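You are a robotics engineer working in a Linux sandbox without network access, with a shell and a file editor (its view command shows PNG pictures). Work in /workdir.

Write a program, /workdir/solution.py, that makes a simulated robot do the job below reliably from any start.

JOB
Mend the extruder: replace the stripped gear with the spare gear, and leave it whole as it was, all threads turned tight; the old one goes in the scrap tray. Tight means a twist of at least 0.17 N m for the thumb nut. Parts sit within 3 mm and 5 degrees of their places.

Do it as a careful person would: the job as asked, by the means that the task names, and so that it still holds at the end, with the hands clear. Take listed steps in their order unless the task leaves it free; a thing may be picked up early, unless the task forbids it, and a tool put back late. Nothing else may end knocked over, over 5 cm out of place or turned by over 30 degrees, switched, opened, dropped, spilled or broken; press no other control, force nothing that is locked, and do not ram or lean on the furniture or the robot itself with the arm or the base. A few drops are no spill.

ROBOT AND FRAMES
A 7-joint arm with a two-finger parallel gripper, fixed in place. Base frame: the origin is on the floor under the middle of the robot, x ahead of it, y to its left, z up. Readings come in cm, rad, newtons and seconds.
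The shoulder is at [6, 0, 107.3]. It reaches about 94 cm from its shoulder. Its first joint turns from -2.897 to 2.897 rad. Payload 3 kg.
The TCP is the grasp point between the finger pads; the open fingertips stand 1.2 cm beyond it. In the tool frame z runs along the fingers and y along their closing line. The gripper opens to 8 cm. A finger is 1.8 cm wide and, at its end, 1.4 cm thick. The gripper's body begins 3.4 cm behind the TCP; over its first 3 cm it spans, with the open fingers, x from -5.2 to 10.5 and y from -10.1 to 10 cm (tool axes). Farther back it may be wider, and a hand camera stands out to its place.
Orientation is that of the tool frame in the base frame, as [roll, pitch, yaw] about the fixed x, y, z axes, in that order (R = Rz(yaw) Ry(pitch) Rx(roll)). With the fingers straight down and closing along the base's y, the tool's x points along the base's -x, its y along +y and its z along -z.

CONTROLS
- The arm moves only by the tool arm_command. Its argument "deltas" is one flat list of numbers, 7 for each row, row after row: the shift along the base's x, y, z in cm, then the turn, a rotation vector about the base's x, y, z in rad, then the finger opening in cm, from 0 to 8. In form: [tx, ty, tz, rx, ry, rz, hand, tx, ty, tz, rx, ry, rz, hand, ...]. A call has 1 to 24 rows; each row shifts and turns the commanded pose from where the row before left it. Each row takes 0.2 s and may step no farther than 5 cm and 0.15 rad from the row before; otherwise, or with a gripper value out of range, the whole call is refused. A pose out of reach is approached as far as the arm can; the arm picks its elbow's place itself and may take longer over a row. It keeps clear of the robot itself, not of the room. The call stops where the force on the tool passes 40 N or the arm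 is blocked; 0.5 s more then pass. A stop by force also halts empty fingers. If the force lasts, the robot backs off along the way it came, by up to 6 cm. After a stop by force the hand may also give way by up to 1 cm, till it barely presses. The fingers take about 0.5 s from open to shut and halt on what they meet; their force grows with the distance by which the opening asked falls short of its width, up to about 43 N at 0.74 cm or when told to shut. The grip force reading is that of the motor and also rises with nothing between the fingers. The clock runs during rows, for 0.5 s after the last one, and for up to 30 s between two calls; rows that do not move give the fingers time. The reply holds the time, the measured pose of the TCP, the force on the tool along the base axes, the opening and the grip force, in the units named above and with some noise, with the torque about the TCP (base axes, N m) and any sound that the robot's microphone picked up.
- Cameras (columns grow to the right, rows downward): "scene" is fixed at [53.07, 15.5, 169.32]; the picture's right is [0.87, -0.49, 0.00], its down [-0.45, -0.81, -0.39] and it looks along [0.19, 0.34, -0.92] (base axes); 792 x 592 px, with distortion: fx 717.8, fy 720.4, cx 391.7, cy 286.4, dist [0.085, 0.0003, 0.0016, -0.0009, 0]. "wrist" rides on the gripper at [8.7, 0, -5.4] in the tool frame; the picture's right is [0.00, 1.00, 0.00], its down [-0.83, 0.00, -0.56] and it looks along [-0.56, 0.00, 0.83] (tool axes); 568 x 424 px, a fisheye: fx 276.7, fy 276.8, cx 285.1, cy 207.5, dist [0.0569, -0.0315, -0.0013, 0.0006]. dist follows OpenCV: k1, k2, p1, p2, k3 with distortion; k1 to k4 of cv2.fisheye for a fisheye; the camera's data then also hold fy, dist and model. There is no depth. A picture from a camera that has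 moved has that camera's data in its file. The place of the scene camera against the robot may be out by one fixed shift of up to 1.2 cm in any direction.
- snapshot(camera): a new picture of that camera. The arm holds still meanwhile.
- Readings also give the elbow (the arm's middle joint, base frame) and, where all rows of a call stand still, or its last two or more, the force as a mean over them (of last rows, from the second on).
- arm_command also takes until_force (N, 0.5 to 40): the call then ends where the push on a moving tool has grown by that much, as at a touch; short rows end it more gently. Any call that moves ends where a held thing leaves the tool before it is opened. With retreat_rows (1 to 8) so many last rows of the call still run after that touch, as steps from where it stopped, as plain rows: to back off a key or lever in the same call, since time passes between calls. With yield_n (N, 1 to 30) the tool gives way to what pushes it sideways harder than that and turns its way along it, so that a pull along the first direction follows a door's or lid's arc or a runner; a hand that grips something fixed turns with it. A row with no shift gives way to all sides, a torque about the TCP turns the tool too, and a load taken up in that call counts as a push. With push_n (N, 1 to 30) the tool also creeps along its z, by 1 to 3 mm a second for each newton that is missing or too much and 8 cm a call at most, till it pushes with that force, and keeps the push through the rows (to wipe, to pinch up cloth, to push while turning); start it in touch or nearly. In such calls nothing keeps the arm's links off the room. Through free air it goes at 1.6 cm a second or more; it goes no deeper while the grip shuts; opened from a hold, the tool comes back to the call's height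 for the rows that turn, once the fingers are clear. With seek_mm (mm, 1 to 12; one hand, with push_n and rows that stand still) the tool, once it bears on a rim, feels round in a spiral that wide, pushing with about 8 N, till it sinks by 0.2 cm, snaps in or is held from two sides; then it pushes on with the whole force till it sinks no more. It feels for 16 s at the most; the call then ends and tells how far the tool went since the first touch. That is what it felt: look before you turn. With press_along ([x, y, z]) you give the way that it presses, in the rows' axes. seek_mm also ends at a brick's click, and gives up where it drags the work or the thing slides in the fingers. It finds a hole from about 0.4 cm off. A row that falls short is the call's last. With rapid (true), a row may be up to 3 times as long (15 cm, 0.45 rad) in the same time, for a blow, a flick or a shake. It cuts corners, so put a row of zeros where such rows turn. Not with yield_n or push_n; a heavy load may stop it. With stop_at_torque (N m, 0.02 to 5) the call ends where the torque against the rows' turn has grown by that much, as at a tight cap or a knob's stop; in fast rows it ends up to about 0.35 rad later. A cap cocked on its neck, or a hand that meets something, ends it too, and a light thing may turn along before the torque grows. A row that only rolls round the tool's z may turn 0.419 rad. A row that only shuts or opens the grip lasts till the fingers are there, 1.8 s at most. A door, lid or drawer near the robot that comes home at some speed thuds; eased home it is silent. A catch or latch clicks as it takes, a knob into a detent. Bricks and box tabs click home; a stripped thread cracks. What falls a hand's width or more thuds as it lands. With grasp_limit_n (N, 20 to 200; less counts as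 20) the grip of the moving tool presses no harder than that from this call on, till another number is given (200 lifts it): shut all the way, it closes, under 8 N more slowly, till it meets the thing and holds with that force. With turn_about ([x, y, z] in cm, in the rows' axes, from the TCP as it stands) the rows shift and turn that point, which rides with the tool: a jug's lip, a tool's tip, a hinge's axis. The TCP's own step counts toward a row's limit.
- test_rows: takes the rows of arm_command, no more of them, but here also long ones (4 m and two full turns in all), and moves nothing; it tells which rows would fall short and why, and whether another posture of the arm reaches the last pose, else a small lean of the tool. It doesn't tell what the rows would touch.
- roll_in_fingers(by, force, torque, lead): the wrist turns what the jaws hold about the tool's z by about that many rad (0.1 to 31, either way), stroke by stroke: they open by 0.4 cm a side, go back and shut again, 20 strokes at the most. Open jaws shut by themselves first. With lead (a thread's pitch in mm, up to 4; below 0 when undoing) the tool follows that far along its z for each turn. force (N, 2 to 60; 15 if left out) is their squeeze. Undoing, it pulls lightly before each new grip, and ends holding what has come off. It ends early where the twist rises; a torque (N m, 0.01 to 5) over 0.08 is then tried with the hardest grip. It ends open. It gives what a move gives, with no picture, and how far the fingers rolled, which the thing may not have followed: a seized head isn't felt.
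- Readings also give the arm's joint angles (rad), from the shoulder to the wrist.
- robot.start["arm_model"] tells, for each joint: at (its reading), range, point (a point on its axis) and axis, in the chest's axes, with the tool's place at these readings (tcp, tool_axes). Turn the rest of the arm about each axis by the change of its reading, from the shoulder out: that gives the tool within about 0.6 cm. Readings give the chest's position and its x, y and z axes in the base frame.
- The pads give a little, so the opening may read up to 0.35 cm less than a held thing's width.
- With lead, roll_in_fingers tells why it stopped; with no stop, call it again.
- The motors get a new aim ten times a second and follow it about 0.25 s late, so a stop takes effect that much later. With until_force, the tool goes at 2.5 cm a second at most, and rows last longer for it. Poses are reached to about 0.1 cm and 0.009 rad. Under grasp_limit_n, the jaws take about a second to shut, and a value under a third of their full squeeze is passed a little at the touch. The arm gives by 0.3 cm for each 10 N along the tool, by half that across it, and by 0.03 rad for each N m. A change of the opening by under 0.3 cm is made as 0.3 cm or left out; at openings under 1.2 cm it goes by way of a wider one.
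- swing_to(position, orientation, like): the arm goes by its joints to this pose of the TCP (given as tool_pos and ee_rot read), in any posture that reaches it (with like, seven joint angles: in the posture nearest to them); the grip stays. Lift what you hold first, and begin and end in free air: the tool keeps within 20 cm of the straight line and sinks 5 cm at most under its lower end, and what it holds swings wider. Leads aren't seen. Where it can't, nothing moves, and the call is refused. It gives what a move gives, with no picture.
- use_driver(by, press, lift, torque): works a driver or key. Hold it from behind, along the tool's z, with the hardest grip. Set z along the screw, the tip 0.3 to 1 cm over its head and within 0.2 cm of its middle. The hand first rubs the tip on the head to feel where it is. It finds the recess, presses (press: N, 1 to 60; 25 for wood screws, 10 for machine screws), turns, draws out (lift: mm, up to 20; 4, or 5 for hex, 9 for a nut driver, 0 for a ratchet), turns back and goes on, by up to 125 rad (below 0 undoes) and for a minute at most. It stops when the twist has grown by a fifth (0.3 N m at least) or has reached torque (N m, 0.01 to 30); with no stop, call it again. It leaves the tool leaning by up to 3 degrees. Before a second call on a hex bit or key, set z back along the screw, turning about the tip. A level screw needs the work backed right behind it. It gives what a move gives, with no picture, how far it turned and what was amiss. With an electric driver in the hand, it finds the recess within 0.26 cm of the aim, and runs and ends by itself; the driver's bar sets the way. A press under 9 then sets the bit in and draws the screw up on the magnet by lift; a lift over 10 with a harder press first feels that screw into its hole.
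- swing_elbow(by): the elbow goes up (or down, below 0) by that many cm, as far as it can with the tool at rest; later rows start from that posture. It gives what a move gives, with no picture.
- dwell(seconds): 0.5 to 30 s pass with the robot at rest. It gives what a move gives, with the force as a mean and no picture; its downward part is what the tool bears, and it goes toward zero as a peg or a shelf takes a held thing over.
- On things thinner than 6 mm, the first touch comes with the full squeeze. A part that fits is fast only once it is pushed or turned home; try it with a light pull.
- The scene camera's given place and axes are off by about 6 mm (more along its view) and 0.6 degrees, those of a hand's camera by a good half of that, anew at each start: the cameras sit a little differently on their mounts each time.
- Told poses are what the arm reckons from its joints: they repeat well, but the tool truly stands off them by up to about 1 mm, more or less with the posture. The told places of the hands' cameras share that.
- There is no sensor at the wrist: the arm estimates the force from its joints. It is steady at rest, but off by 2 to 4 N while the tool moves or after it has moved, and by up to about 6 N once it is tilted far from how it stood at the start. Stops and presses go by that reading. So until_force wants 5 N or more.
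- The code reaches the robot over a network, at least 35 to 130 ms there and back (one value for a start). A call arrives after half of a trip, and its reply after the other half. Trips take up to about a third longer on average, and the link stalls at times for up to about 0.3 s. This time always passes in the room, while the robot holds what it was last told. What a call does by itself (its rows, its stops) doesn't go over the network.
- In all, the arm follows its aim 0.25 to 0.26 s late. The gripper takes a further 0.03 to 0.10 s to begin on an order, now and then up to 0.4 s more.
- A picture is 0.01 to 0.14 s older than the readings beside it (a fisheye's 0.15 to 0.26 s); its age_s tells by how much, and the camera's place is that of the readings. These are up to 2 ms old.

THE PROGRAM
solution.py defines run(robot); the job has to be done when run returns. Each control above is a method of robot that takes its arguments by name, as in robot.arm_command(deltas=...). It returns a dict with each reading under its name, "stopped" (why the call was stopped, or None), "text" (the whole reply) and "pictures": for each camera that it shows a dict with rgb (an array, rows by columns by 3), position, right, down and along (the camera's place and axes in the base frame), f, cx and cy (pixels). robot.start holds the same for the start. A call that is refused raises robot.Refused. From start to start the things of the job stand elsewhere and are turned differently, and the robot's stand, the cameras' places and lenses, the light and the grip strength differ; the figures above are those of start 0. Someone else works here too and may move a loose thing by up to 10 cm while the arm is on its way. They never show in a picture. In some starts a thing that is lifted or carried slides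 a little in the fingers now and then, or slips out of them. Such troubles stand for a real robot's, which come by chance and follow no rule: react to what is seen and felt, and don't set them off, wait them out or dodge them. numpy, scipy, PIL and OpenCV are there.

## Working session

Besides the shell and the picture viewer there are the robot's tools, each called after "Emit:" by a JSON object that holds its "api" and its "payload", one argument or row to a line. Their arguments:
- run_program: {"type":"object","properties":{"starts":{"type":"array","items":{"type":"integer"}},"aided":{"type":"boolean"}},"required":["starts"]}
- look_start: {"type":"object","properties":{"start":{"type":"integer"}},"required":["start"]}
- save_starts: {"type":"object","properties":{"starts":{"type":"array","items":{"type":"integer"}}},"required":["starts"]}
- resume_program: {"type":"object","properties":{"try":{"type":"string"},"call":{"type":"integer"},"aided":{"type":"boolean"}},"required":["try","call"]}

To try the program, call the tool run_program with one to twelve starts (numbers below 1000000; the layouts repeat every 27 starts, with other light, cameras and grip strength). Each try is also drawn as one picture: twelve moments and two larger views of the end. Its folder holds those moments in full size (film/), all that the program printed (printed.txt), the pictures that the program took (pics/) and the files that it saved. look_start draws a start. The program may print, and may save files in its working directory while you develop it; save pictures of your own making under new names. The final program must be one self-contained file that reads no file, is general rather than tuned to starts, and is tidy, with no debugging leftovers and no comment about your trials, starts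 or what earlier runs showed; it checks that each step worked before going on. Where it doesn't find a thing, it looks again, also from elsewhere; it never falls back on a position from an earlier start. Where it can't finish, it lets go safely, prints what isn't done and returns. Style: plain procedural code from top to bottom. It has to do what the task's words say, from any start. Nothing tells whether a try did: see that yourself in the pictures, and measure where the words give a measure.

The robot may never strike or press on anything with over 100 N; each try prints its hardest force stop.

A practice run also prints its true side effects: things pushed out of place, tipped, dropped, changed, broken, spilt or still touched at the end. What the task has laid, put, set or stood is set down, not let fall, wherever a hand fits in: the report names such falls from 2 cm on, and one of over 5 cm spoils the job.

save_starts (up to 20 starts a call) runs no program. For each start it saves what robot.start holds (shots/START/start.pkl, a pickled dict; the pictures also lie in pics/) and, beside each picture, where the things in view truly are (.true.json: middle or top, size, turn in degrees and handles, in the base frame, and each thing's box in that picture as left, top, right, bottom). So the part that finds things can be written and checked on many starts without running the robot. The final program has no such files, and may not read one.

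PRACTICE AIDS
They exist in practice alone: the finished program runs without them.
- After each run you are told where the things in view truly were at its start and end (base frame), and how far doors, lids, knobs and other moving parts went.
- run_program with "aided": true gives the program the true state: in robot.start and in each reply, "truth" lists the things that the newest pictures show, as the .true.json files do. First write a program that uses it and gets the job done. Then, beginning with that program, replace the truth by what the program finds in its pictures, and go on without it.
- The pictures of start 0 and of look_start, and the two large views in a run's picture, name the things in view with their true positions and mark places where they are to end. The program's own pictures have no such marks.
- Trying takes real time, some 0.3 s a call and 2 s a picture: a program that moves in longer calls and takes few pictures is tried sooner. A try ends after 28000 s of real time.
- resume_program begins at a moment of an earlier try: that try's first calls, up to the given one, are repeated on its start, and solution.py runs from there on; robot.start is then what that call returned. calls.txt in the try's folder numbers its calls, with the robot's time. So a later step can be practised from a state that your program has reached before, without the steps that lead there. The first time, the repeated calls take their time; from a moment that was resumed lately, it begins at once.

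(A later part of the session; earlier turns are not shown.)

Emit:
{"api": "run_program", "payload": {
  "starts": [108,110,112,122,125,128,131,134,113,117,121,126],
  "aided": true
}}

```text
start 108: the program ran to its end; ended at 1206 s after 608 calls; force stops 0; side effects: none; picture: runs/018_start108/film.png
truly, at the start (base frame, cm): extruder stand middle [67.7, 40.4, 81.5], turned -51.0 degrees; motor pinion middle [65.3, 43.3, 82.5], turned -51.0 degrees; spare gear middle [84.4, 35.4, 77.0], turned -51.0 degrees; drive gear middle [69.3, 38.4, 82.8], turned -51.0 degrees; gear cover middle [67.7, 40.4, 85.5], turned -51.0 degrees; thumb nut middle [63.6, 45.4, 86.6], turned -51.0 degrees; thumb nut middle [71.7, 35.5, 86.6], turned -51.0 degrees; stripped gear middle [67.2, 41.0, 82.6], turned -51.0 degrees; scrap tray top [56.0, 56.7, 76.4], turned -169.0 degrees
truly, at the end (base frame, cm): extruder stand middle [67.6, 40.3, 81.5], turned -50.0 degrees; motor pinion middle [65.2, 43.3, 82.5], turned -50.0 degrees; spare gear middle [67.1, 40.9, 82.6], turned -77.0 degrees; drive gear middle [69.2, 38.4, 82.8], turned -51.0 degrees; gear cover middle [67.6, 40.3, 85.5], turned -51.0 degrees; thumb nut middle [63.5, 45.3, 86.6], turned 137.0 degrees; thumb nut middle [71.7, 35.4, 86.6], turned -9.0 degrees; stripped gear middle [55.9, 56.7, 77.4], turned -4.0 degrees; scrap tray top [56.0, 56.7, 76.4], turned -169.0 degrees; scrap tray middle [56.0, 56.7, 77.2], turned -169.0 degrees
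truly, parts that move: kitchen scale tare button slides from 0 (shut) to 2 (open) mm: -0 at the start, -0 to -0 on the way, -0 at the end; bed up button slides from 0 (shut) to 2 (open) mm: -0 at the start, -0 to -0 on the way, -0 at the end; bed down button slides from 0 (shut) to 2 (open) mm: -0 at the start, -0 to -0 on the way, -0 at the end; motors free button slides from 0 (shut) to 2 (open) mm: -0 at the start, -0 to -0 on the way, -0 at the end; stop button slides from 0 (shut) to 2 (open) mm: -0 at the start, -0 to -0 on the way, -0 at the end; fan dial turns from -60 (shut) to 60 (open) degrees: -60 at the start, -60 to -60 on the way, -60 at the end; home button slides from 0 (shut) to 2 (open) mm: -0 at the start, -0 to -0 on the way, -0 at the end; heat button slides from 0 (shut) to 2 (open) mm: -0 at the start, -0 to -0 on the way, -0 at the end
The extruder is mended.
real 1842 cpu 87 sim 1206 calls 609

start 110: the program ran to its end; ended at 33 s after 36 calls; force stops 0; side effects: none; picture: runs/018_start110/film.png
truly, at the start (base frame, cm): extruder stand middle [24.3, 75.0, 81.5], turned -40.0 degrees; motor pinion middle [21.4, 77.5, 82.5], turned -40.0 degrees; spare gear middle [13.1, 60.0, 77.0], turned 175.0 degrees; drive gear middle [26.2, 73.3, 82.8], turned -40.0 degrees; gear cover middle [24.3, 75.0, 85.5], turned -40.0 degrees; thumb nut middle [19.4, 79.1, 86.6], turned -40.0 degrees; thumb nut middle [29.1, 70.8, 86.6], turned -40.0 degrees; stripped gear middle [23.7, 75.5, 82.6], turned -40.0 degrees; scrap tray top [0.7, 77.1, 76.4], turned -45.0 degrees
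truly, at the end (base frame, cm): extruder stand middle [24.3, 75.0, 81.5], turned -40.0 degrees; motor pinion middle [21.4, 77.5, 82.5], turned -40.0 degrees; spare gear middle [13.1, 60.0, 77.0], turned 175.0 degrees; drive gear middle [26.2, 73.3, 82.8], turned -40.0 degrees; axle spacer middle [23.7, 75.5, 84.3], turned -40.0 degrees; thrust bearing middle [26.2, 73.3, 84.5], turned -40.0 degrees; gear cover middle [24.3, 75.0, 85.5], turned -40.0 degrees; thumb nut middle [19.4, 79.1, 86.6], turned -40.0 degrees; thumb nut middle [29.1, 70.8, 86.6], turned -40.0 degrees; stripped gear middle [23.7, 75.5, 82.6], turned -40.0 degrees; scrap tray top [0.7, 77.1, 76.4], turned -45.0 degrees
Trying again: the arm was stopped: out of reach, approached as far as the arm can.
Trying again: the arm was stopped: out of reach, approached as far as the arm can.
Trying again: the arm was stopped: out of reach, approached as far as the arm can.
Trying again: the arm was stopped: out of reach, approached as far as the arm can.
Trying again: the arm was stopped: out of reach, approached as far as the arm can.
Trying again: the arm was stopped: out of reach, approached as far as the arm can.
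Trying again: the arm was stopped: out of reach, approached as far as the arm can.
Trying again: the arm was stopped: out of reach, approached as far as the arm can.
Trying again: the arm was stopped: out of reach, approached as far as the arm can.
Giving up: the same step went wrong again and again.
Not done: the stripped gear is not in the tray; the spare gear is not fitted.
real 53 cpu 8 sim 33 calls 28

start 112: the program ran to its end; ended at 1235 s after 643 calls; force stops 0; side effects: none; picture: runs/018_start112/film.png
truly, at the start (base frame, cm): extruder stand middle [57.0, 58.2, 81.5], turned -42.0 degrees; motor pinion middle [54.2, 60.7, 82.5], turned -42.0 degrees; spare gear middle [63.7, 43.9, 77.0], turned -132.0 degrees; drive gear middle [58.9, 56.5, 82.8], turned -42.0 degrees; gear cover middle [57.0, 58.2, 85.5], turned -42.0 degrees; thumb nut middle [52.3, 62.5, 86.6], turned -42.0 degrees; thumb nut middle [61.8, 53.9, 86.6], turned -42.0 degrees; stripped gear middle [56.5, 58.7, 82.6], turned -42.0 degrees; scrap tray top [39.6, 66.5, 76.4], turned -45.0 degrees
truly, at the end (base frame, cm): extruder stand middle [57.0, 58.3, 81.5], turned -42.0 degrees; motor pinion middle [54.2, 60.9, 82.5], turned -42.0 degrees; spare gear middle [56.4, 58.9, 82.6], turned -132.0 degrees; drive gear middle [58.8, 56.6, 82.8], turned 3.0 degrees; axle spacer middle [56.4, 58.8, 84.3], turned -41.0 degrees; gear cover middle [57.0, 58.4, 85.5], turned -42.0 degrees; thumb nut middle [52.2, 62.6, 86.6], turned -5.0 degrees; thumb nut middle [61.7, 54.0, 86.6], turned 55.0 degrees; stripped gear middle [39.6, 66.5, 77.4], turned -44.0 degrees; scrap tray top [39.6, 66.5, 76.4], turned -45.0 degrees; scrap tray middle [39.6, 66.5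, 77.2], turned -45.0 degrees
truly, parts that move: bed down button slides from 0 (shut) to 2 (open) mm: -0 at the start, -0 to -0 on the way, -0 at the end; bed up button slides from 0 (shut) to 2 (open) mm: -0 at the start, -0 to -0 on the way, -0 at the end; motors free button slides from 0 (shut) to 2 (open) mm: -0 at the start, -0 to -0 on the way, -0 at the end; fan dial turns from -60 (shut) to 60 (open) degrees: -60 at the start, -60 to -60 on the way, -60 at the end; stop button slides from 0 (shut) to 2 (open) mm: -0 at the start, -0 to -0 on the way, -0 at the end; file dial turns from -30 (shut) to 30 (open) degrees: -30 at the start, -30 to -30 on the way, -30 at the end; home button slides from 0 (shut) to 2 (open) mm: -0 at the start, -0 to -0 on the way, -0 at the end; kitchen scale tare button slides from 0 (shut) to 2 (open) mm: -0 at the start, -0 to -0 on the way, -0 at the end
Trying again: the spare gear has to be gripped anew.
The extruder is mended.
real 1855 cpu 80 sim 1235 calls 644

start 122: the program ran to its end; ended at 1230 s after 648 calls; force stops 1, the hardest at 40 N; side effects: none; picture: runs/018_start122/film.png
truly, at the start (base frame, cm): extruder stand middle [56.8, 60.2, 81.5], turned -54.0 degrees; motor pinion middle [54.6, 63.3, 82.5], turned -54.0 degrees; spare gear middle [58.5, 36.1, 77.0], turned -149.0 degrees; drive gear middle [58.3, 58.1, 82.8], turned -54.0 degrees; axle spacer middle [56.4, 60.8, 84.3], turned -54.0 degrees; thrust bearing middle [58.3, 58.1, 84.5], turned -54.0 degrees; gear cover middle [56.8, 60.2, 85.5], turned -54.0 degrees; thumb nut middle [53.1, 65.4, 86.6], turned -54.0 degrees; thumb nut middle [60.6, 55.0, 86.6], turned -54.0 degrees; stripped gear middle [56.4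, 60.8, 82.6], turned -54.0 degrees; scrap tray top [46.3, 48.0, 76.4], turned 125.0 degrees; scrap tray middle [46.3, 48.0, 77.2], turned 125.0 degrees
truly, at the end (base frame, cm): extruder stand middle [56.7, 59.8, 81.5], turned -54.0 degrees; motor pinion middle [54.5, 62.9, 82.5], turned -54.0 degrees; spare gear middle [56.3, 60.5, 82.6], turned -118.0 degrees; drive gear middle [58.2, 57.8, 82.8], turned -155.0 degrees; gear cover middle [56.7, 59.9, 85.5], turned -54.0 degrees; thumb nut middle [52.9, 65.0, 86.6], turned -6.0 degrees; thumb nut middle [60.4, 54.6, 86.6], turned 14.0 degrees; stripped gear middle [46.4, 48.1, 77.4], turned -115.0 degrees; scrap tray top [46.3, 48.0, 76.4], turned 125.0 degrees; scrap tray middle [46.3, 48.0, 77.2], turned 125.0 degrees; tangled failed print middle [73.2, 50.6, 76.7], turned -45.0 degrees
truly, parts that move: kitchen scale tare button slides from 0 (shut) to 2 (open) mm: -0 at the start, -0 to -0 on the way, -0 at the end; bed up button slides from 0 (shut) to 2 (open) mm: -0 at the start, -0 to -0 on the way, -0 at the end; bed down button slides from 0 (shut) to 2 (open) mm: -0 at the start, -0 to -0 on the way, -0 at the end; motors free button slides from 0 (shut) to 2 (open) mm: -0 at the start, -0 to -0 on the way, -0 at the end; stop button slides from 0 (shut) to 2 (open) mm: -0 at the start, -0 to -0 on the way, -0 at the end; fan dial turns from -60 (shut) to 60 (open) degrees: -60 at the start, -60 to -60 on the way, -60 at the end; home button slides from 0 (shut) to 2 (open) mm: -0 at the start, -0 to -0 on the way, -0 at the end; heat button slides from 0 (shut) to 2 (open) mm: -0 at the start, -0 to -0 on the way, -0 at the end
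Trying again: the drive gear slipped from the fingers.
The extruder is mended.
real 1941 cpu 93 sim 1230 calls 649

start 125: the program ran to its end; ended at 1229 s after 611 calls; force stops 0; side effects: none; picture: runs/018_start125/film.png
truly, at the start (base frame, cm): extruder stand middle [64.1, 47.4, 81.5], turned -51.0 degrees; motor pinion middle [61.7, 50.4, 82.5], turned -51.0 degrees; spare gear middle [80.0, 43.1, 77.0], turned 6.0 degrees; drive gear middle [65.7, 45.4, 82.8], turned -51.0 degrees; gear cover middle [64.1, 47.4, 85.5], turned -51.0 degrees; thumb nut middle [60.1, 52.4, 86.6], turned -51.0 degrees; thumb nut middle [68.1, 42.4, 86.6], turned -51.0 degrees; stripped gear middle [63.6, 48.0, 82.6], turned -51.0 degrees; scrap tray top [50.2, 62.9, 76.4], turned -45.0 degrees; scrap tray middle [50.2, 62.9, 77.2], turned -45.0 degrees
truly, at the end (base frame, cm): extruder stand middle [64.0, 47.3, 81.5], turned -52.0 degrees; motor pinion middle [61.7, 50.3, 82.5], turned -52.0 degrees; spare gear middle [63.6, 47.9, 82.6], turned 38.0 degrees; drive gear middle [65.6, 45.3, 82.8], turned -63.0 degrees; gear cover middle [64.1, 47.3, 85.5], turned -52.0 degrees; thumb nut middle [60.1, 52.3, 86.6], turned 16.0 degrees; thumb nut middle [68.0, 42.2, 86.6], turned 123.0 degrees; stripped gear middle [50.2, 62.9, 77.4], turned -45.0 degrees; scrap tray top [50.2, 62.9, 76.4], turned -45.0 degrees; scrap tray middle [50.2, 62.9, 77.2], turned -45.0 degrees
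truly, parts that move: bed up button slides from 0 (shut) to 2 (open) mm: -0 at the start, -0 to -0 on the way, -0 at the end; bed down button slides from 0 (shut) to 2 (open) mm: -0 at the start, -0 to -0 on the way, -0 at the end; motors free button slides from 0 (shut) to 2 (open) mm: -0 at the start, -0 to -0 on the way, -0 at the end; home button slides from 0 (shut) to 2 (open) mm: -0 at the start, -0 to -0 on the way, -0 at the end; heat button slides from 0 (shut) to 2 (open) mm: -0 at the start, -0 to -0 on the way, -0 at the end; kitchen scale tare button slides from 0 (shut) to 2 (open) mm: -0 at the start, -0 to -0 on the way, -0 at the end; stop button slides from 0 (shut) to 2 (open) mm: -0 at the start, -0 to -0 on the way, -0 at the end; fan dial turns from -60 (shut) to 60 (open) degrees: -60 at the start, -60 to -60 on the way, -60 at the end
Trying again: the fingers did not get hold of the spacer.
The extruder is mended.
real 1851 cpu 86 sim 1229 calls 612

start 128: the program ran to its end; ended at 1273 s after 676 calls; force stops 0; side effects: none; picture: runs/018_start128/film.png
truly, at the start (base frame, cm): extruder stand middle [57.4, 60.4, 81.5], turned -65.0 degrees; motor pinion middle [55.8, 63.8, 82.5], turned -65.0 degrees; spare gear middle [49.0, 49.8, 77.0], turned -104.0 degrees; drive gear middle [58.4, 58.0, 82.8], turned -65.0 degrees; gear cover middle [57.4, 60.4, 85.5], turned -65.0 degrees; thumb nut middle [54.7, 66.2, 86.6], turned -65.0 degrees; thumb nut middle [60.0, 54.5, 86.6], turned -65.0 degrees; stripped gear middle [57.0, 61.1, 82.6], turned -65.0 degrees; scrap tray top [40.2, 55.8, 76.4], turned 40.0 degrees; scrap tray middle [40.2, 55.8, 77.2], turned 40.0 degrees
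truly, at the end (base frame, cm): extruder stand middle [57.0, 60.0, 81.5], turned -67.0 degrees; motor pinion middle [55.5, 63.5, 82.5], turned -66.0 degrees; spare gear middle [56.7, 60.7, 82.6], turned -66.0 degrees; drive gear middle [58.0, 57.7, 82.8], turned -55.0 degrees; gear cover middle [57.1, 60.0, 85.5], turned -67.0 degrees; thumb nut middle [54.5, 65.9, 86.6], turned 22.0 degrees; thumb nut middle [59.5, 54.1, 86.6], turned 3.0 degrees; stripped gear middle [40.3, 55.8, 77.4], turned -126.0 degrees; scrap tray top [40.2, 55.8, 76.4], turned 40.0 degrees; scrap tray middle [40.2, 55.8, 77.2], turned 40.0 degrees; tangled failed print middle [73.2, 50.6, 76.7], turned -45.0 degrees
truly, parts that move: kitchen scale tare button slides from 0 (shut) to 2 (open) mm: -0 at the start, -0 to -0 on the way, -0 at the end; bed down button slides from 0 (shut) to 2 (open) mm: -0 at the start, -0 to -0 on the way, -0 at the end; bed up button slides from 0 (shut) to 2 (open) mm: -0 at the start, -0 to -0 on the way, -0 at the end; motors free button slides from 0 (shut) to 2 (open) mm: -0 at the start, -0 to -0 on the way, -0 at the end; fan dial turns from -60 (shut) to 60 (open) degrees: -60 at the start, -60 to -60 on the way, -60 at the end; stop button slides from 0 (shut) to 2 (open) mm: -0 at the start, -0 to -0 on the way, -0 at the end; file dial turns from -30 (shut) to 30 (open) degrees: -30 at the start, -30 to -30 on the way, -30 at the end; home button slides from 0 (shut) to 2 (open) mm: -0 at the start, -0 to -0 on the way, -0 at the end
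Trying again: the spare gear does not stand where the hand can take it.
The extruder is mended.
real 1857 cpu 99 sim 1273 calls 677

start 131: the program ran to its end; ended at 1182 s after 613 calls; force stops 0; side effects: none; picture: runs/018_start131/film.png
truly, at the start (base frame, cm): extruder stand middle [53.2, 64.9, 81.5], turned -49.0 degrees; motor pinion middle [50.7, 67.8, 82.5], turned -49.0 degrees; spare gear middle [41.3, 61.8, 77.0], turned -179.0 degrees; drive gear middle [54.9, 63.0, 82.8], turned -49.0 degrees; gear cover middle [53.2, 64.9, 85.5], turned -49.0 degrees; thumb nut middle [49.0, 69.7, 86.6], turned -49.0 degrees; thumb nut middle [57.4, 60.1, 86.6], turned -49.0 degrees; stripped gear middle [52.7, 65.5, 82.6], turned -49.0 degrees; scrap tray top [32.5, 66.5, 76.4], turned -45.0 degrees
truly, at the end (base frame, cm): extruder stand middle [53.0, 64.5, 81.5], turned -49.0 degrees; motor pinion middle [50.4, 67.4, 82.5], turned -48.0 degrees; spare gear middle [52.4, 65.1, 82.6], turned -75.0 degrees; drive gear middle [54.6, 62.6, 82.8], turned -26.0 degrees; thrust bearing middle [54.6, 62.6, 84.5], turned -48.0 degrees; gear cover middle [52.9, 64.5, 85.5], turned -48.0 degrees; thumb nut middle [48.7, 69.3, 86.6], turned 26.0 degrees; thumb nut middle [57.2, 59.7, 86.6], turned 60.0 degrees; stripped gear middle [33.0, 65.9, 77.4], turned -30.0 degrees; scrap tray top [32.5, 66.5, 76.4], turned -45.0 degrees; scrap tray middle [32.5, 66.5, 77.2], turned -45.0 degrees; tangled failed print middle [69.6, 54.1, 76.7], turned -45.0 degrees
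truly, parts that move: bed down button slides from 0 (shut) to 2 (open) mm: -0 at the start, -0 to -0 on the way, -0 at the end; bed up button slides from 0 (shut) to 2 (open) mm: -0 at the start, -0 to -0 on the way, -0 at the end; motors free button slides from 0 (shut) to 2 (open) mm: -0 at the start, -0 to -0 on the way, -0 at the end; fan dial turns from -60 (shut) to 60 (open) degrees: -60 at the start, -60 to -60 on the way, -60 at the end; stop button slides from 0 (shut) to 2 (open) mm: -0 at the start, -0 to -0 on the way, -0 at the end; file dial turns from -30 (shut) to 30 (open) degrees: -30 at the start, -30 to -30 on the way, -30 at the end; home button slides from 0 (shut) to 2 (open) mm: -0 at the start, -0 to -0 on the way, -0 at the end; heat button slides from 0 (shut) to 2 (open) mm: -0 at the start, -0 to -0 on the way, -0 at the end
The extruder is mended.
real 1858 cpu 93 sim 1182 calls 614

start 134: the program ran to its end; ended at 1250 s after 595 calls; force stops 0; side effects: none; picture: runs/018_start134/film.png
truly, at the start (base frame, cm): extruder stand middle [63.7, 50.9, 81.5], turned -24.0 degrees; motor pinion middle [60.2, 52.4, 82.5], turned -24.0 degrees; spare gear middle [72.4, 34.9, 77.0], turned 78.0 degrees; drive gear middle [66.0, 49.9, 82.8], turned -24.0 degrees; gear cover middle [63.7, 50.9, 85.5], turned -24.0 degrees; thumb nut middle [57.9, 53.5, 86.6], turned -24.0 degrees; thumb nut middle [69.6, 48.3, 86.6], turned -24.0 degrees; stripped gear middle [63.0, 51.2, 82.6], turned -24.0 degrees; scrap tray top [46.6, 66.5, 76.4], turned -45.0 degrees
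truly, at the end (base frame, cm): extruder stand middle [63.5, 50.5, 81.5], turned -25.0 degrees; motor pinion middle [60.0, 52.1, 82.5], turned -25.0 degrees; spare gear middle [62.8, 50.8, 82.6], turned -115.0 degrees; drive gear middle [65.8, 49.4, 82.8], turned -25.0 degrees; gear cover middle [63.5, 50.5, 85.5], turned -25.0 degrees; thumb nut middle [57.7, 53.2, 86.6], turned 41.0 degrees; thumb nut middle [69.3, 47.8, 86.6], turned 136.0 degrees; stripped gear middle [46.6, 66.5, 77.4], turned -45.0 degrees; scrap tray top [46.6, 66.5, 76.4], turned -45.0 degrees; scrap tray middle [46.6, 66.5, 77.2], turned -45.0 degrees
truly, parts that move: bed up button slides from 0 (shut) to 2 (open) mm: -0 at the start, -0 to -0 on the way, -0 at the end; bed down button slides from 0 (shut) to 2 (open) mm: -0 at the start, -0 to -0 on the way, -0 at the end; motors free button slides from 0 (shut) to 2 (open) mm: -0 at the start, -0 to -0 on the way, -0 at the end; home button slides from 0 (shut) to 2 (open) mm: -0 at the start, -0 to -0 on the way, -0 at the end; kitchen scale tare button slides from 0 (shut) to 2 (open) mm: -0 at the start, -0 to -0 on the way, -0 at the end; stop button slides from 0 (shut) to 2 (open) mm: -0 at the start, -0 to -0 on the way, -0 at the end; fan dial turns from -60 (shut) to 60 (open) degrees: -60 at the start, -60 to -60 on the way, -60 at the end; file dial turns from -30 (shut) to 30 (open) degrees: -30 at the start, -30 to -30 on the way, -30 at the end
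Trying again: the cover slipped from the fingers.
The extruder is mended.
real 1894 cpu 99 sim 1250 calls 596

start 113: the program ran to its end; ended at 1503 s after 762 calls; force stops 0; side effects: none; picture: runs/018_start113/film.png
truly, at the start (base frame, cm): extruder stand middle [74.1, 30.4, 81.5], turned -115.0 degrees; motor pinion middle [75.7, 33.8, 82.5], turned -115.0 degrees; spare gear middle [56.7, 28.1, 77.0], turned 148.0 degrees; drive gear middle [73.0, 28.1, 82.8], turned -115.0 degrees; gear cover middle [74.1, 30.4, 85.5], turned -115.0 degrees; thumb nut middle [76.9, 36.2, 86.6], turned -115.0 degrees; thumb nut middle [71.4, 24.6, 86.6], turned -115.0 degrees; stripped gear middle [74.4, 31.1, 82.6], turned -115.0 degrees; scrap tray top [60.0, 49.0, 76.4], turned -90.0 degrees; scrap tray middle [60.0, 49.0, 77.2], turned -90.0 degrees
truly, at the end (base frame, cm): extruder stand middle [73.8, 30.4, 81.5], turned -118.0 degrees; motor pinion middle [75.6, 33.7, 82.5], turned -118.0 degrees; spare gear middle [74.1, 31.1, 82.6], turned -145.0 degrees; drive gear middle [72.6, 28.1, 82.8], turned -118.0 degrees; gear cover middle [73.7, 30.4, 85.5], turned -118.0 degrees; thumb nut middle [76.8, 36.0, 86.6], turned -53.0 degrees; thumb nut middle [70.7, 24.7, 86.6], turned -42.0 degrees; stripped gear middle [60.3, 48.3, 77.4], turned -90.0 degrees; scrap tray top [60.0, 49.0, 76.4], turned -90.0 degrees; tangled failed print middle [77.5, 14.0, 76.7], turned -90.0 degrees; bed up button middle [84.2, 10.4, 81.2], slid to -0.0 (shut 0.0, open 0.2); scrap tray middle [60.0, 49.0, 77.2], turned -90.0 degrees; bed down button middle [84.2, 7.2, 81.2], slid to -0.0 (shut 0.0, open 0.2); motors free button middle [84.2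, 4.1, 81.2], slid to -0.0 (shut 0.0, open 0.2); home button middle [88.8, 10.4, 81.2], slid to -0.0 (shut 0.0, open 0.2); stop button middle [84.2, 0.9, 81.2], slid to -0.0 (shut 0.0, open 0.2)
truly, parts that move: bed up button slides from 0 (shut) to 2 (open) mm: -0 at the start, -0 to -0 on the way, -0 at the end; bed down button slides from 0 (shut) to 2 (open) mm: -0 at the start, -0 to -0 on the way, -0 at the end; motors free button slides from 0 (shut) to 2 (open) mm: -0 at the start, -0 to -0 on the way, -0 at the end; fan dial turns from -60 (shut) to 60 (open) degrees: -60 at the start, -60 to -60 on the way, -60 at the end; stop button slides from 0 (shut) to 2 (open) mm: -0 at the start, -0 to -0 on the way, -0 at the end; file dial turns from -30 (shut) to 30 (open) degrees: -30 at the start, -30 to -30 on the way, -30 at the end; home button slides from 0 (shut) to 2 (open) mm: -0 at the start, -0 to -0 on the way, -0 at the end; heat button slides from 0 (shut) to 2 (open) mm: -0 at the start, -0 to -0 on the way, -0 at the end
Trying again: the stripped gear slipped from the fingers.
Going on, although the stripped gear fell and was not found.
Trying again: the drive gear has to be gripped anew.
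The extruder is mended.
real 2290 cpu 117 sim 1503 calls 763

start 117: the program ran to its end; ended at 244 s after 111 calls; force stops 0; side effects: none; picture: runs/018_start117/film.png
truly, at the start (base frame, cm): extruder stand middle [49.9, 61.4, 81.5], turned 16.0 degrees; motor pinion middle [46.3, 60.4, 82.5], turned 16.0 degrees; spare gear middle [63.9, 37.7, 77.0], turned 144.0 degrees; drive gear middle [52.4, 62.1, 82.8], turned 16.0 degrees; gear cover middle [49.9, 61.4, 85.5], turned 16.0 degrees; thumb nut middle [43.8, 59.7, 86.6], turned 16.0 degrees; thumb nut middle [56.1, 63.2, 86.6], turned 16.0 degrees; stripped gear middle [49.2, 61.2, 82.6], turned 16.0 degrees; scrap tray top [32.5, 66.5, 76.4], turned -45.0 degrees; scrap tray middle [32.5, 66.5, 77.2], turned -45.0 degrees
truly, at the end (base frame, cm): extruder stand middle [49.1, 60.3, 81.5], turned 16.0 degrees; motor pinion middle [45.4, 59.3, 82.5], turned 16.0 degrees; spare gear middle [63.9, 37.7, 77.0], turned 144.0 degrees; drive gear middle [51.5, 61.0, 82.8], turned 16.0 degrees; axle spacer middle [48.3, 60.1, 84.3], turned 16.0 degrees; thrust bearing middle [51.5, 61.0, 84.5], turned 16.0 degrees; gear cover middle [49.1, 60.3, 85.5], turned 16.0 degrees; thumb nut middle [40.1, 67.9, 77.2], turned -41.0 degrees; thumb nut middle [55.2, 62.1, 86.6], turned 16.0 degrees; stripped gear middle [48.3, 60.1, 82.6], turned 16.0 degrees; scrap tray top [32.3, 66.7, 76.4], turned -43.0 degrees; scrap tray middle [32.3, 66.7, 77.2], turned -43.0 degrees; orange filament spool middle [24.0, 80.6, 79.1], turned -30.0 degrees; kitchen scale tare button middle [37.4, 91.9, 77.9], slid to -0.0 (shut 0.0, open 0.2); extruder leaflet middle [66.1, 83.8, 89.3], turned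 -45.0 degrees; tangled failed print middle [69.7, 54.1, 76.7], turned -45.0 degrees
truly, parts that move: bed down button slides from 0 (shut) to 2 (open) mm: -0 at the start, -0 to -0 on the way, -0 at the end; motors free button slides from 0 (shut) to 2 (open) mm: -0 at the start, -0 to -0 on the way, -0 at the end; bed up button slides from 0 (shut) to 2 (open) mm: -0 at the start, -0 to -0 on the way, -0 at the end; fan dial turns from -60 (shut) to 60 (open) degrees: -60 at the start, -60 to -60 on the way, -60 at the end; stop button slides from 0 (shut) to 2 (open) mm: -0 at the start, -0 to -0 on the way, -0 at the end; file dial turns from -30 (shut) to 30 (open) degrees: -30 at the start, -30 to -30 on the way, -30 at the end; home button slides from 0 (shut) to 2 (open) mm: -0 at the start, -0 to -0 on the way, -0 at the end; heat button slides from 0 (shut) to 2 (open) mm: -0 at the start, -0 to -0 on the way, -0 at the end
Trying again: the first nut slipped from the fingers.
Giving up: the hand cannot get at the fallen first nut.
Not done: the stripped gear is not in the tray; the spare gear is not fitted; the first nut is not fitted; the first nut is not tight.
real 618 cpu 52 sim 244 calls 112

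start 121: the program ran to its end; ended at 1130 s after 570 calls; force stops 0; side effects: none; picture: runs/018_start121/film.png
truly, at the start (base frame, cm): extruder stand middle [67.6, 45.2, 81.5], turned 8.0 degrees; motor pinion middle [63.8, 44.7, 82.5], turned 8.0 degrees; spare gear middle [69.6, 19.9, 77.0], turned -149.0 degrees; drive gear middle [70.1, 45.6, 82.8], turned 8.0 degrees; axle spacer middle [66.8, 45.1, 84.3], turned 8.0 degrees; gear cover middle [67.6, 45.2, 85.5], turned 8.0 degrees; thumb nut middle [61.3, 44.3, 86.6], turned 8.0 degrees; thumb nut middle [73.9, 46.1, 86.6], turned 8.0 degrees; stripped gear middle [66.8, 45.1, 82.6], turned 8.0 degrees; scrap tray top [43.1, 48.8, 76.4], turned -45.0 degrees
truly, at the end (base frame, cm): extruder stand middle [67.4, 45.2, 81.5], turned 9.0 degrees; motor pinion middle [63.7, 44.6, 82.5], turned 9.0 degrees; spare gear middle [66.6, 45.1, 82.6], turned -171.0 degrees; drive gear middle [69.9, 45.6, 82.8], turned 11.0 degrees; gear cover middle [67.4, 45.2, 85.5], turned 10.0 degrees; thumb nut middle [61.1, 44.2, 86.6], turned 63.0 degrees; thumb nut middle [73.7, 46.2, 86.6], turned 75.0 degrees; stripped gear middle [43.6, 48.5, 77.4], turned 121.0 degrees; scrap tray top [43.1, 48.8, 76.4], turned -45.0 degrees; scrap tray middle [43.1, 48.8, 77.2], turned -45.0 degrees; tangled failed print middle [80.2, 36.4, 76.7], turned -45.0 degrees; orange filament spool middle [34.6, 62.9, 79.1], turned -30.0 degrees; bed up button middle [87.5, 38.6, 81.2], slid to -0.0 (shut 0.0, open 0.2)
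truly, parts that move: kitchen scale tare button slides from 0 (shut) to 2 (open) mm: -0 at the start, -0 to -0 on the way, -0 at the end; bed up button slides from 0 (shut) to 2 (open) mm: -0 at the start, -0 to -0 on the way, -0 at the end; bed down button slides from 0 (shut) to 2 (open) mm: -0 at the start, -0 to -0 on the way, -0 at the end; motors free button slides from 0 (shut) to 2 (open) mm: -0 at the start, -0 to -0 on the way, -0 at the end; fan dial turns from -60 (shut) to 60 (open) degrees: -60 at the start, -60 to -60 on the way, -60 at the end; stop button slides from 0 (shut) to 2 (open) mm: -0 at the start, -0 to -0 on the way, -0 at the end; file dial turns from -30 (shut) to 30 (open) degrees: -30 at the start, -30 to -30 on the way, -30 at the end; home button slides from 0 (shut) to 2 (open) mm: -0 at the start, -0 to -0 on the way, -0 at the end
The extruder is mended.
real 1821 cpu 86 sim 1130 calls 571

start 126: the program ran to its end; ended at 1131 s after 600 calls; force stops 0; side effects: none; picture: runs/018_start126/film.png
truly, at the start (base frame, cm): extruder stand middle [59.8, 56.9, 81.5], turned 7.0 degrees; motor pinion middle [56.0, 56.5, 82.5], turned 7.0 degrees; spare gear middle [74.4, 38.1, 77.0], turned 168.0 degrees; drive gear middle [62.3, 57.2, 82.8], turned 7.0 degrees; gear cover middle [59.8, 56.9, 85.5], turned 7.0 degrees; thumb nut middle [53.5, 56.2, 86.6], turned 7.0 degrees; thumb nut middle [66.2, 57.7, 86.6], turned 7.0 degrees; stripped gear middle [59.0, 56.9, 82.6], turned 7.0 degrees; scrap tray top [39.6, 59.4, 76.4], turned -45.0 degrees; scrap tray middle [39.6, 59.4, 77.2], turned -45.0 degrees; orange filament spool middle [31.1, 73.6, 79.1], turned -30.0 degrees
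truly, at the end (base frame, cm): extruder stand middle [59.6, 56.7, 81.5], turned 9.0 degrees; motor pinion middle [55.9, 56.1, 82.5], turned 9.0 degrees; spare gear middle [58.8, 56.5, 82.6], turned -171.0 degrees; drive gear middle [62.1, 57.1, 82.8], turned 9.0 degrees; gear cover middle [59.6, 56.7, 85.5], turned 9.0 degrees; thumb nut middle [53.3, 55.7, 86.6], turned 61.0 degrees; thumb nut middle [65.9, 57.7, 86.6], turned 71.0 degrees; stripped gear middle [39.6, 59.3, 77.4], turned 135.0 degrees; scrap tray top [39.6, 59.4, 76.4], turned -45.0 degrees; scrap tray middle [39.6, 59.4, 77.2], turned -45.0 degrees; tangled failed print middle [76.7, 47.1, 76.7], turned -45.0 degrees; orange filament spool middle [31.1, 73.6, 79.1], turned -30.0 degrees
truly, parts that move: kitchen scale tare button slides from 0 (shut) to 2 (open) mm: -0 at the start, -0 to -0 on the way, -0 at the end; bed up button slides from 0 (shut) to 2 (open) mm: -0 at the start, -0 to -0 on the way, -0 at the end; bed down button slides from 0 (shut) to 2 (open) mm: -0 at the start, -0 to -0 on the way, -0 at the end; motors free button slides from 0 (shut) to 2 (open) mm: -0 at the start, -0 to -0 on the way, -0 at the end; stop button slides from 0 (shut) to 2 (open) mm: -0 at the start, -0 to -0 on the way, -0 at the end; fan dial turns from -60 (shut) to 60 (open) degrees: -60 at the start, -60 to -60 on the way, -60 at the end; file dial turns from -30 (shut) to 30 (open) degrees: -30 at the start, -30 to -30 on the way, -30 at the end; home button slides from 0 (shut) to 2 (open) mm: -0 at the start, -0 to -0 on the way, -0 at the end
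The extruder is mended.
real 1859 cpu 89 sim 1131 calls 601
```

```bash
cd /workdir && cat runs/018_start110/trace.txt | cut -c1-260 | head -30; echo; cat runs/018_start117/trace.txt | cut -c1-220 | tail -22
```

```text
1 0s !! get_ready/get_to_know_bench/unfold None {'out of reach, approached as far as the arm can': "row 4 (row 4: the arm would meet the robot's body; short by 1.8 cm and 0.035 rad)"}
2 4s !! get_ready/get_to_know_bench/unfold/move None {'out of reach, approached as far as the arm can': "row 1 (row 1: the arm would meet the robot's body; short by 1.9 cm and 0.122 rad)"}
2 5s >> Trying again: the arm was stopped: out of reach, approached as far as the arm can.
4 6s !! get_ready/get_to_know_bench/unfold None {'out of reach, approached as far as the arm can': "row 1 (row 1: the arm would meet the robot's body; short by 3.6 cm and 0.07 rad)"}
5 7s !! get_ready/get_to_know_bench/unfold/move None {'out of reach, approached as far as the arm can': "row 1 (row 1: the arm would meet the robot's body; short by 2.0 cm and 0.122 rad)"}
5 8s >> Trying again: the arm was stopped: out of reach, approached as far as the arm can.
7 9s !! get_ready/get_to_know_bench/unfold None {'out of reach, approached as far as the arm can': "row 1 (row 1: the arm would meet the robot's body; short by 3.6 cm and 0.07 rad)"}
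8 11s !! get_ready/get_to_know_bench/unfold/move None {'out of reach, approached as far as the arm can': "row 1 (row 1: the arm would meet the robot's body; short by 1.9 cm and 0.122 rad)"}
8 12s >> Trying again: the arm was stopped: out of reach, approached as far as the arm can.
10 12s !! get_ready/get_to_know_bench/unfold None {'out of reach, approached as far as the arm can': "row 1 (row 1: the arm would meet the robot's body; short by 3.6 cm and 0.07 rad)"}
11 14s !! get_ready/get_to_know_bench/unfold/move None {'out of reach, approached as far as the arm can': "row 1 (row 1: the arm would meet the robot's body; short by 1.9 cm and 0.122 rad)"}
11 15s >> Trying again: the arm was stopped: out of reach, approached as far as the arm can.
13 16s !! get_ready/get_to_know_bench/unfold None {'out of reach, approached as far as the arm can': "row 1 (row 1: the arm would meet the robot's body; short by 3.6 cm and 0.07 rad)"}
14 18s !! get_ready/get_to_know_bench/unfold/move None {'out of reach, approached as far as the arm can': "row 1 (row 1: the arm would meet the robot's body; short by 1.9 cm and 0.122 rad)"}
14 18s >> Trying again: the arm was stopped: out of reach, approached as far as the arm can.
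16 19s !! get_ready/get_to_know_bench/unfold None {'out of reach, approached as far as the arm can': "row 1 (row 1: the arm would meet the robot's body; short by 3.6 cm and 0.07 rad)"}
17 21s !! get_ready/get_to_know_bench/unfold/move None {'out of reach, approached as far as the arm can': "row 1 (row 1: the arm would meet the robot's body; short by 1.9 cm and 0.122 rad)"}
17 22s >> Trying again: the arm was stopped: out of reach, approached as far as the arm can.
19 23s !! get_ready/get_to_know_bench/unfold None {'out of reach, approached as far as the arm can': "row 1 (row 1: the arm would meet the robot's body; short by 3.3 cm and 0.07 rad)"}
20 25s !! get_ready/get_to_know_bench/unfold/move None {'out of reach, approached as far as the arm can': "row 1 (row 1: the arm would meet the robot's body; short by 1.9 cm and 0.122 rad)"}
20 26s >> Trying again: the arm was stopped: out of reach, approached as far as the arm can.
22 26s !! get_ready/get_to_know_bench/unfold None {'out of reach, approached as far as the arm can': "row 1 (row 1: the arm would meet the robot's body; short by 3.6 cm and 0.07 rad)"}
23 28s !! get_ready/get_to_know_bench/unfold/move None {'out of reach, approached as far as the arm can': "row 1 (row 1: the arm would meet the robot's body; short by 1.9 cm and 0.122 rad)"}
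23 29s >> Trying again: the arm was stopped: out of reach, approached as far as the arm can.
25 30s !! get_ready/get_to_know_bench/unfold None {'out of reach, approached as far as the arm can': "row 1 (row 1: the arm would meet the robot's body; short by 3.6 cm and 0.07 rad)"}
26 32s !! get_ready/get_to_know_bench/unfold/move None {'out of reach, approached as far as the arm can': "row 1 (row 1: the arm would meet the robot's body; short by 1.9 cm and 0.122 rad)"}
26 33s >> Trying again: the arm was stopped: out of reach, approached as far as the arm can.
26 33s >> Giving up: the same step went wrong again and again.
27 33s >> Not done: the stripped gear is not in the tray; the spare gear is not fitted.

22 30s calib 5 [-0.03 -0.11 -0.    4.7  -4.85  7.33]
28 68s sight tray OK z 91 share 0.80 [32.51 66.39 76.    2.36] err [-0.1  -0.05] yaw 0.3 tilt 0.0
32 73s sight spare gear OK z 91 share 0.80 [63.86 37.63 76.    0.5 ] err [-0.08 -0.04] yaw -25.4 tilt 0.0
36 79s sight stand OK z 91 share 0.79 [49.93 61.42 76.    0.28] err [0.03 0.01] yaw -0.0 tilt 0.0
49 97s sight stand OK z 91 share 0.72 [49.15 60.28 76.    0.28] err [ 0.01 -0.05] yaw 0.2 tilt 0.0
53 104s sight stand OK z 91 share 0.77 [49.18 60.3  76.    0.28] err [0.07 0.04] yaw 0.1 tilt 0.0
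86 191s done undo_nut first nut  [42.93 58.51 89.12] 
87 193s done take_off first nut  [42.89 58.51 91.06] 
87 193s parking first nut (array([36. , 51.5, 77.6]), '0.52 lean 0.00')
88 193s !! park:first nut/travel/move stopped in row 3: the held thing left the tool; the commanded pose is now the measured one {'heard': 'thud'}
88 197s >> Trying again: the first nut slipped from the fingers.
100 217s onseat first nut 4 None share -0.43 TRUE [40.1, 67.9, 77.2] foot 75.6 tilt 90
100 217s fallen? first nut [40.4 68.2 76.8  0. ] -> [40.2 68.1 77.2] tilt 87 share 0.86 TRUE [40.1, 67.9, 77.2] foot 75.6 tilt 90
110 240s onseat first nut 4 None share -0.18 TRUE [40.1, 67.9, 77.2] foot 75.6 tilt 90
110 240s fallen? first nut [40.4 67.8 76.8  0. ] -> [40.2 68.  77.2] tilt 90 share 0.84 TRUE [40.1, 67.9, 77.2] foot 75.6 tilt 90
110 240s salvage first nut 0.4 None
110 240s salvage first nut 0.4 None
110 240s salvage first nut -0.6 None
110 240s salvage first nut -0.6 None
110 240s >> Giving up: the hand cannot get at the fallen first nut.
111 244s >> Not done: the stripped gear is not in the tray; the spare gear is not fitted; the first nut is not fitted; the first nut is not tight.
```

```bash
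cd /workdir && for s in 122 113 128 112 125 134; do echo "== $s"; grep -n -E '>>|!!|salvage|fallen\?|onseat.* 4 ' runs/018_start$s/trace.txt | cut -c1-230 | head -24; done
```

```text
== 122
29:191 412s !! park:spacer/feel_for_table/feel_to stopped in row 8: the force on the tool passed its limit at 40 N (the readings are from after the stop); the commanded pose is now the measured one {}
63:322 620s !! put_on:drive gear/over_seat/travel/rise/move stopped in row 5: the held thing left the tool; the commanded pose is now the measured one {}
64:322 621s >> Trying again: the drive gear slipped from the fingers.
65:333 639s fallen? drive gear [40.7 60.  77.8  0. ] -> [40.7 60.2 77.5] tilt 0 share 0.89 TRUE [40.7, 60.1, 77.2] foot 76.0 tilt 0
66:333 639s salvage drive gear 0.4 (array([40.7, 60.2, 78.4]), array([2.62, 0.  , 6.18]))
70:362 698s fallen? drive gear [40.7 60.1 77.8  0. ] -> [40.8 60.2 77.5] tilt 0 share 0.90 TRUE [40.8, 60.2, 77.2] foot 76.0 tilt 0
126:648 1230s >> The extruder is mended.
== 113
45:249 536s !! get_rid_of_stripped_gear/scrap:stripped gear/feel_to stopped in row 10: the held thing left the tool; the commanded pose is now the measured one {}
46:249 540s >> Trying again: the stripped gear slipped from the fingers.
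47:260 564s fallen? stripped gear [60.2 48.3 76.8  0. ] -> [60.2 48.3 76.9] tilt 0 share 0.00 TRUE [60.3, 48.3, 77.4] foot 76.4 tilt 0
48:260 564s fallen? stripped gear [59.  59.1 76.8  0. ] -> [58.9 59.2 78.3] tilt 96 share 0.29 TRUE [60.3, 48.3, 77.4] foot 76.4 tilt 0
49:280 601s fallen? stripped gear [60.1 48.2 76.8  0. ] -> [60.1 48.2 76.9] tilt 0 share 0.00 TRUE [60.3, 48.3, 77.4] foot 76.4 tilt 0
50:300 634s fallen? stripped gear [60.1 48.2 76.8  0. ] -> [60.1 48.2 76.9] tilt 0 share 0.00 TRUE [60.3, 48.3, 77.4] foot 76.4 tilt 0
51:319 667s fallen? stripped gear [70.5 52.6 82.3  0. ] -> [70.2 53.3 81.9] tilt 145 share 0.26 TRUE [60.3, 48.3, 77.4] foot 76.4 tilt 0
52:319 667s fallen? stripped gear [70.5 60.2 76.8  0. ] -> [70.5 60.4 78. ] tilt 47 share 0.32 TRUE [60.3, 48.3, 77.4] foot 76.4 tilt 0
53:339 706s fallen? stripped gear [60.1 48.2 76.8  0. ] -> [60.1 48.2 76.9] tilt 0 share 0.00 TRUE [60.3, 48.3, 77.4] foot 76.4 tilt 0
54:339 706s fallen? stripped gear [62.9 55.  79.   0. ] -> [63.1 55.9 78.3] tilt 87 share 0.31 TRUE [60.3, 48.3, 77.4] foot 76.4 tilt 0
55:377 774s fallen? stripped gear [73.3 56.2 80.5  0. ] -> [73.  55.9 80.6] tilt 133 share 0.41 TRUE [60.3, 48.3, 77.4] foot 76.4 tilt 0
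56:377 774s fallen? stripped gear [73.3 52.2 83.5  0. ] -> [72.5 52.4 83. ] tilt 144 share 0.35 TRUE [60.3, 48.3, 77.4] foot 76.4 tilt 0
57:396 811s onseat stripped gear 4 None share -0.87 TRUE [60.3, 48.3, 77.4] foot 76.4 tilt 0
58:396 811s fallen? stripped gear [61.  46.5 79.   0. ] -> [60.3 48.2 78.7] tilt 72 share 0.38 TRUE [60.3, 48.3, 77.4] foot 76.4 tilt 0
59:396 811s fallen? stripped gear [61.8 43.7 82.3  0. ] -> [61.3 44.2 81. ] tilt 11 share 0.39 TRUE [60.3, 48.3, 77.4] foot 76.4 tilt 0
60:396 811s fallen? stripped gear [63.8 46.5 85.   0. ] -> [63.7 46.3 85.3] tilt 35 share 0.09 TRUE [60.3, 48.3, 77.4] foot 76.4 tilt 0
61:396 811s fallen? stripped gear [61.8 40.5 85.   0. ] -> [62.2 40.5 85.3] tilt 91 share 0.51 TRUE [60.3, 48.3, 77.4] foot 76.4 tilt 0
62:396 811s fallen? stripped gear [72.6 46.9 86.5  0. ] -> [72.3 47.7 86.2] tilt 151 share 0.23 TRUE [60.3, 48.3, 77.4] foot 76.4 tilt 0
63:406 838s >> Going on, although the stripped gear fell and was not found.
88:504 987s >> Trying again: the drive gear has to be gripped anew.
137:762 1503s >> The extruder is mended.
== 128
62:340 646s >> Trying again: the spare gear does not stand where the hand can take it.
63:350 667s fallen? spare gear [40.2 67.  76.8  0. ] -> [40.2 67.  76.5] tilt 1 share 0.93 TRUE [40.1, 67.1, 77.0] foot 76.0 tilt 0
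64:350 667s salvage spare gear 0.4 (array([40.2, 67. , 78.5]), array([2.23, 0.  , 3.4 ]))
68:377 725s fallen? spare gear [41.1 66.7 76.8  0. ] -> [41.1 66.8 76.5] tilt 0 share 0.93 TRUE [41.0, 66.8, 77.0] foot 76.0 tilt 0
128:676 1273s >> The extruder is mended.
== 112
63:327 641s >> Trying again: the spare gear has to be gripped anew.
81:408 772s onseat drive gear 4 0 share 0.54 TRUE [58.9, 56.7, 82.8] foot 81.6 tilt 0
90:449 840s onseat bearing 4 0.04 share 0.84 TRUE [58.9, 56.7, 84.5] foot 84.1 tilt 0
124:643 1235s >> The extruder is mended.
== 125
69:363 729s onseat drive gear 4 0 share 0.56 TRUE [65.6, 45.3, 82.8] foot 81.6 tilt 0
81:409 808s >> Trying again: the fingers did not get hold of the spacer.
114:611 1229s >> The extruder is mended.
== 134
23:165 383s !! park:cover/travel/feel_to stopped in row 14: the held thing left the tool; the commanded pose is now the measured one {}
24:165 386s >> Trying again: the cover slipped from the fingers.
25:176 405s fallen? cover [46.4 55.6 76.8  2.4] -> [46.4 55.6 76.4] tilt 1 share 0.89 TRUE [46.5, 55.6, 76.4] foot 76.0 tilt 0
26:176 405s salvage cover 0.4 (array([46.4, 55.6, 77.3]), array([5.5, 0. , 4.4]))
30:205 474s fallen? cover [46.4 55.6 76.8  2.4] -> [46.4 55.6 76.5] tilt 3 share 0.87 TRUE [46.5, 55.6, 76.4] foot 76.0 tilt 0
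113:595 1250s >> The extruder is mended.
```

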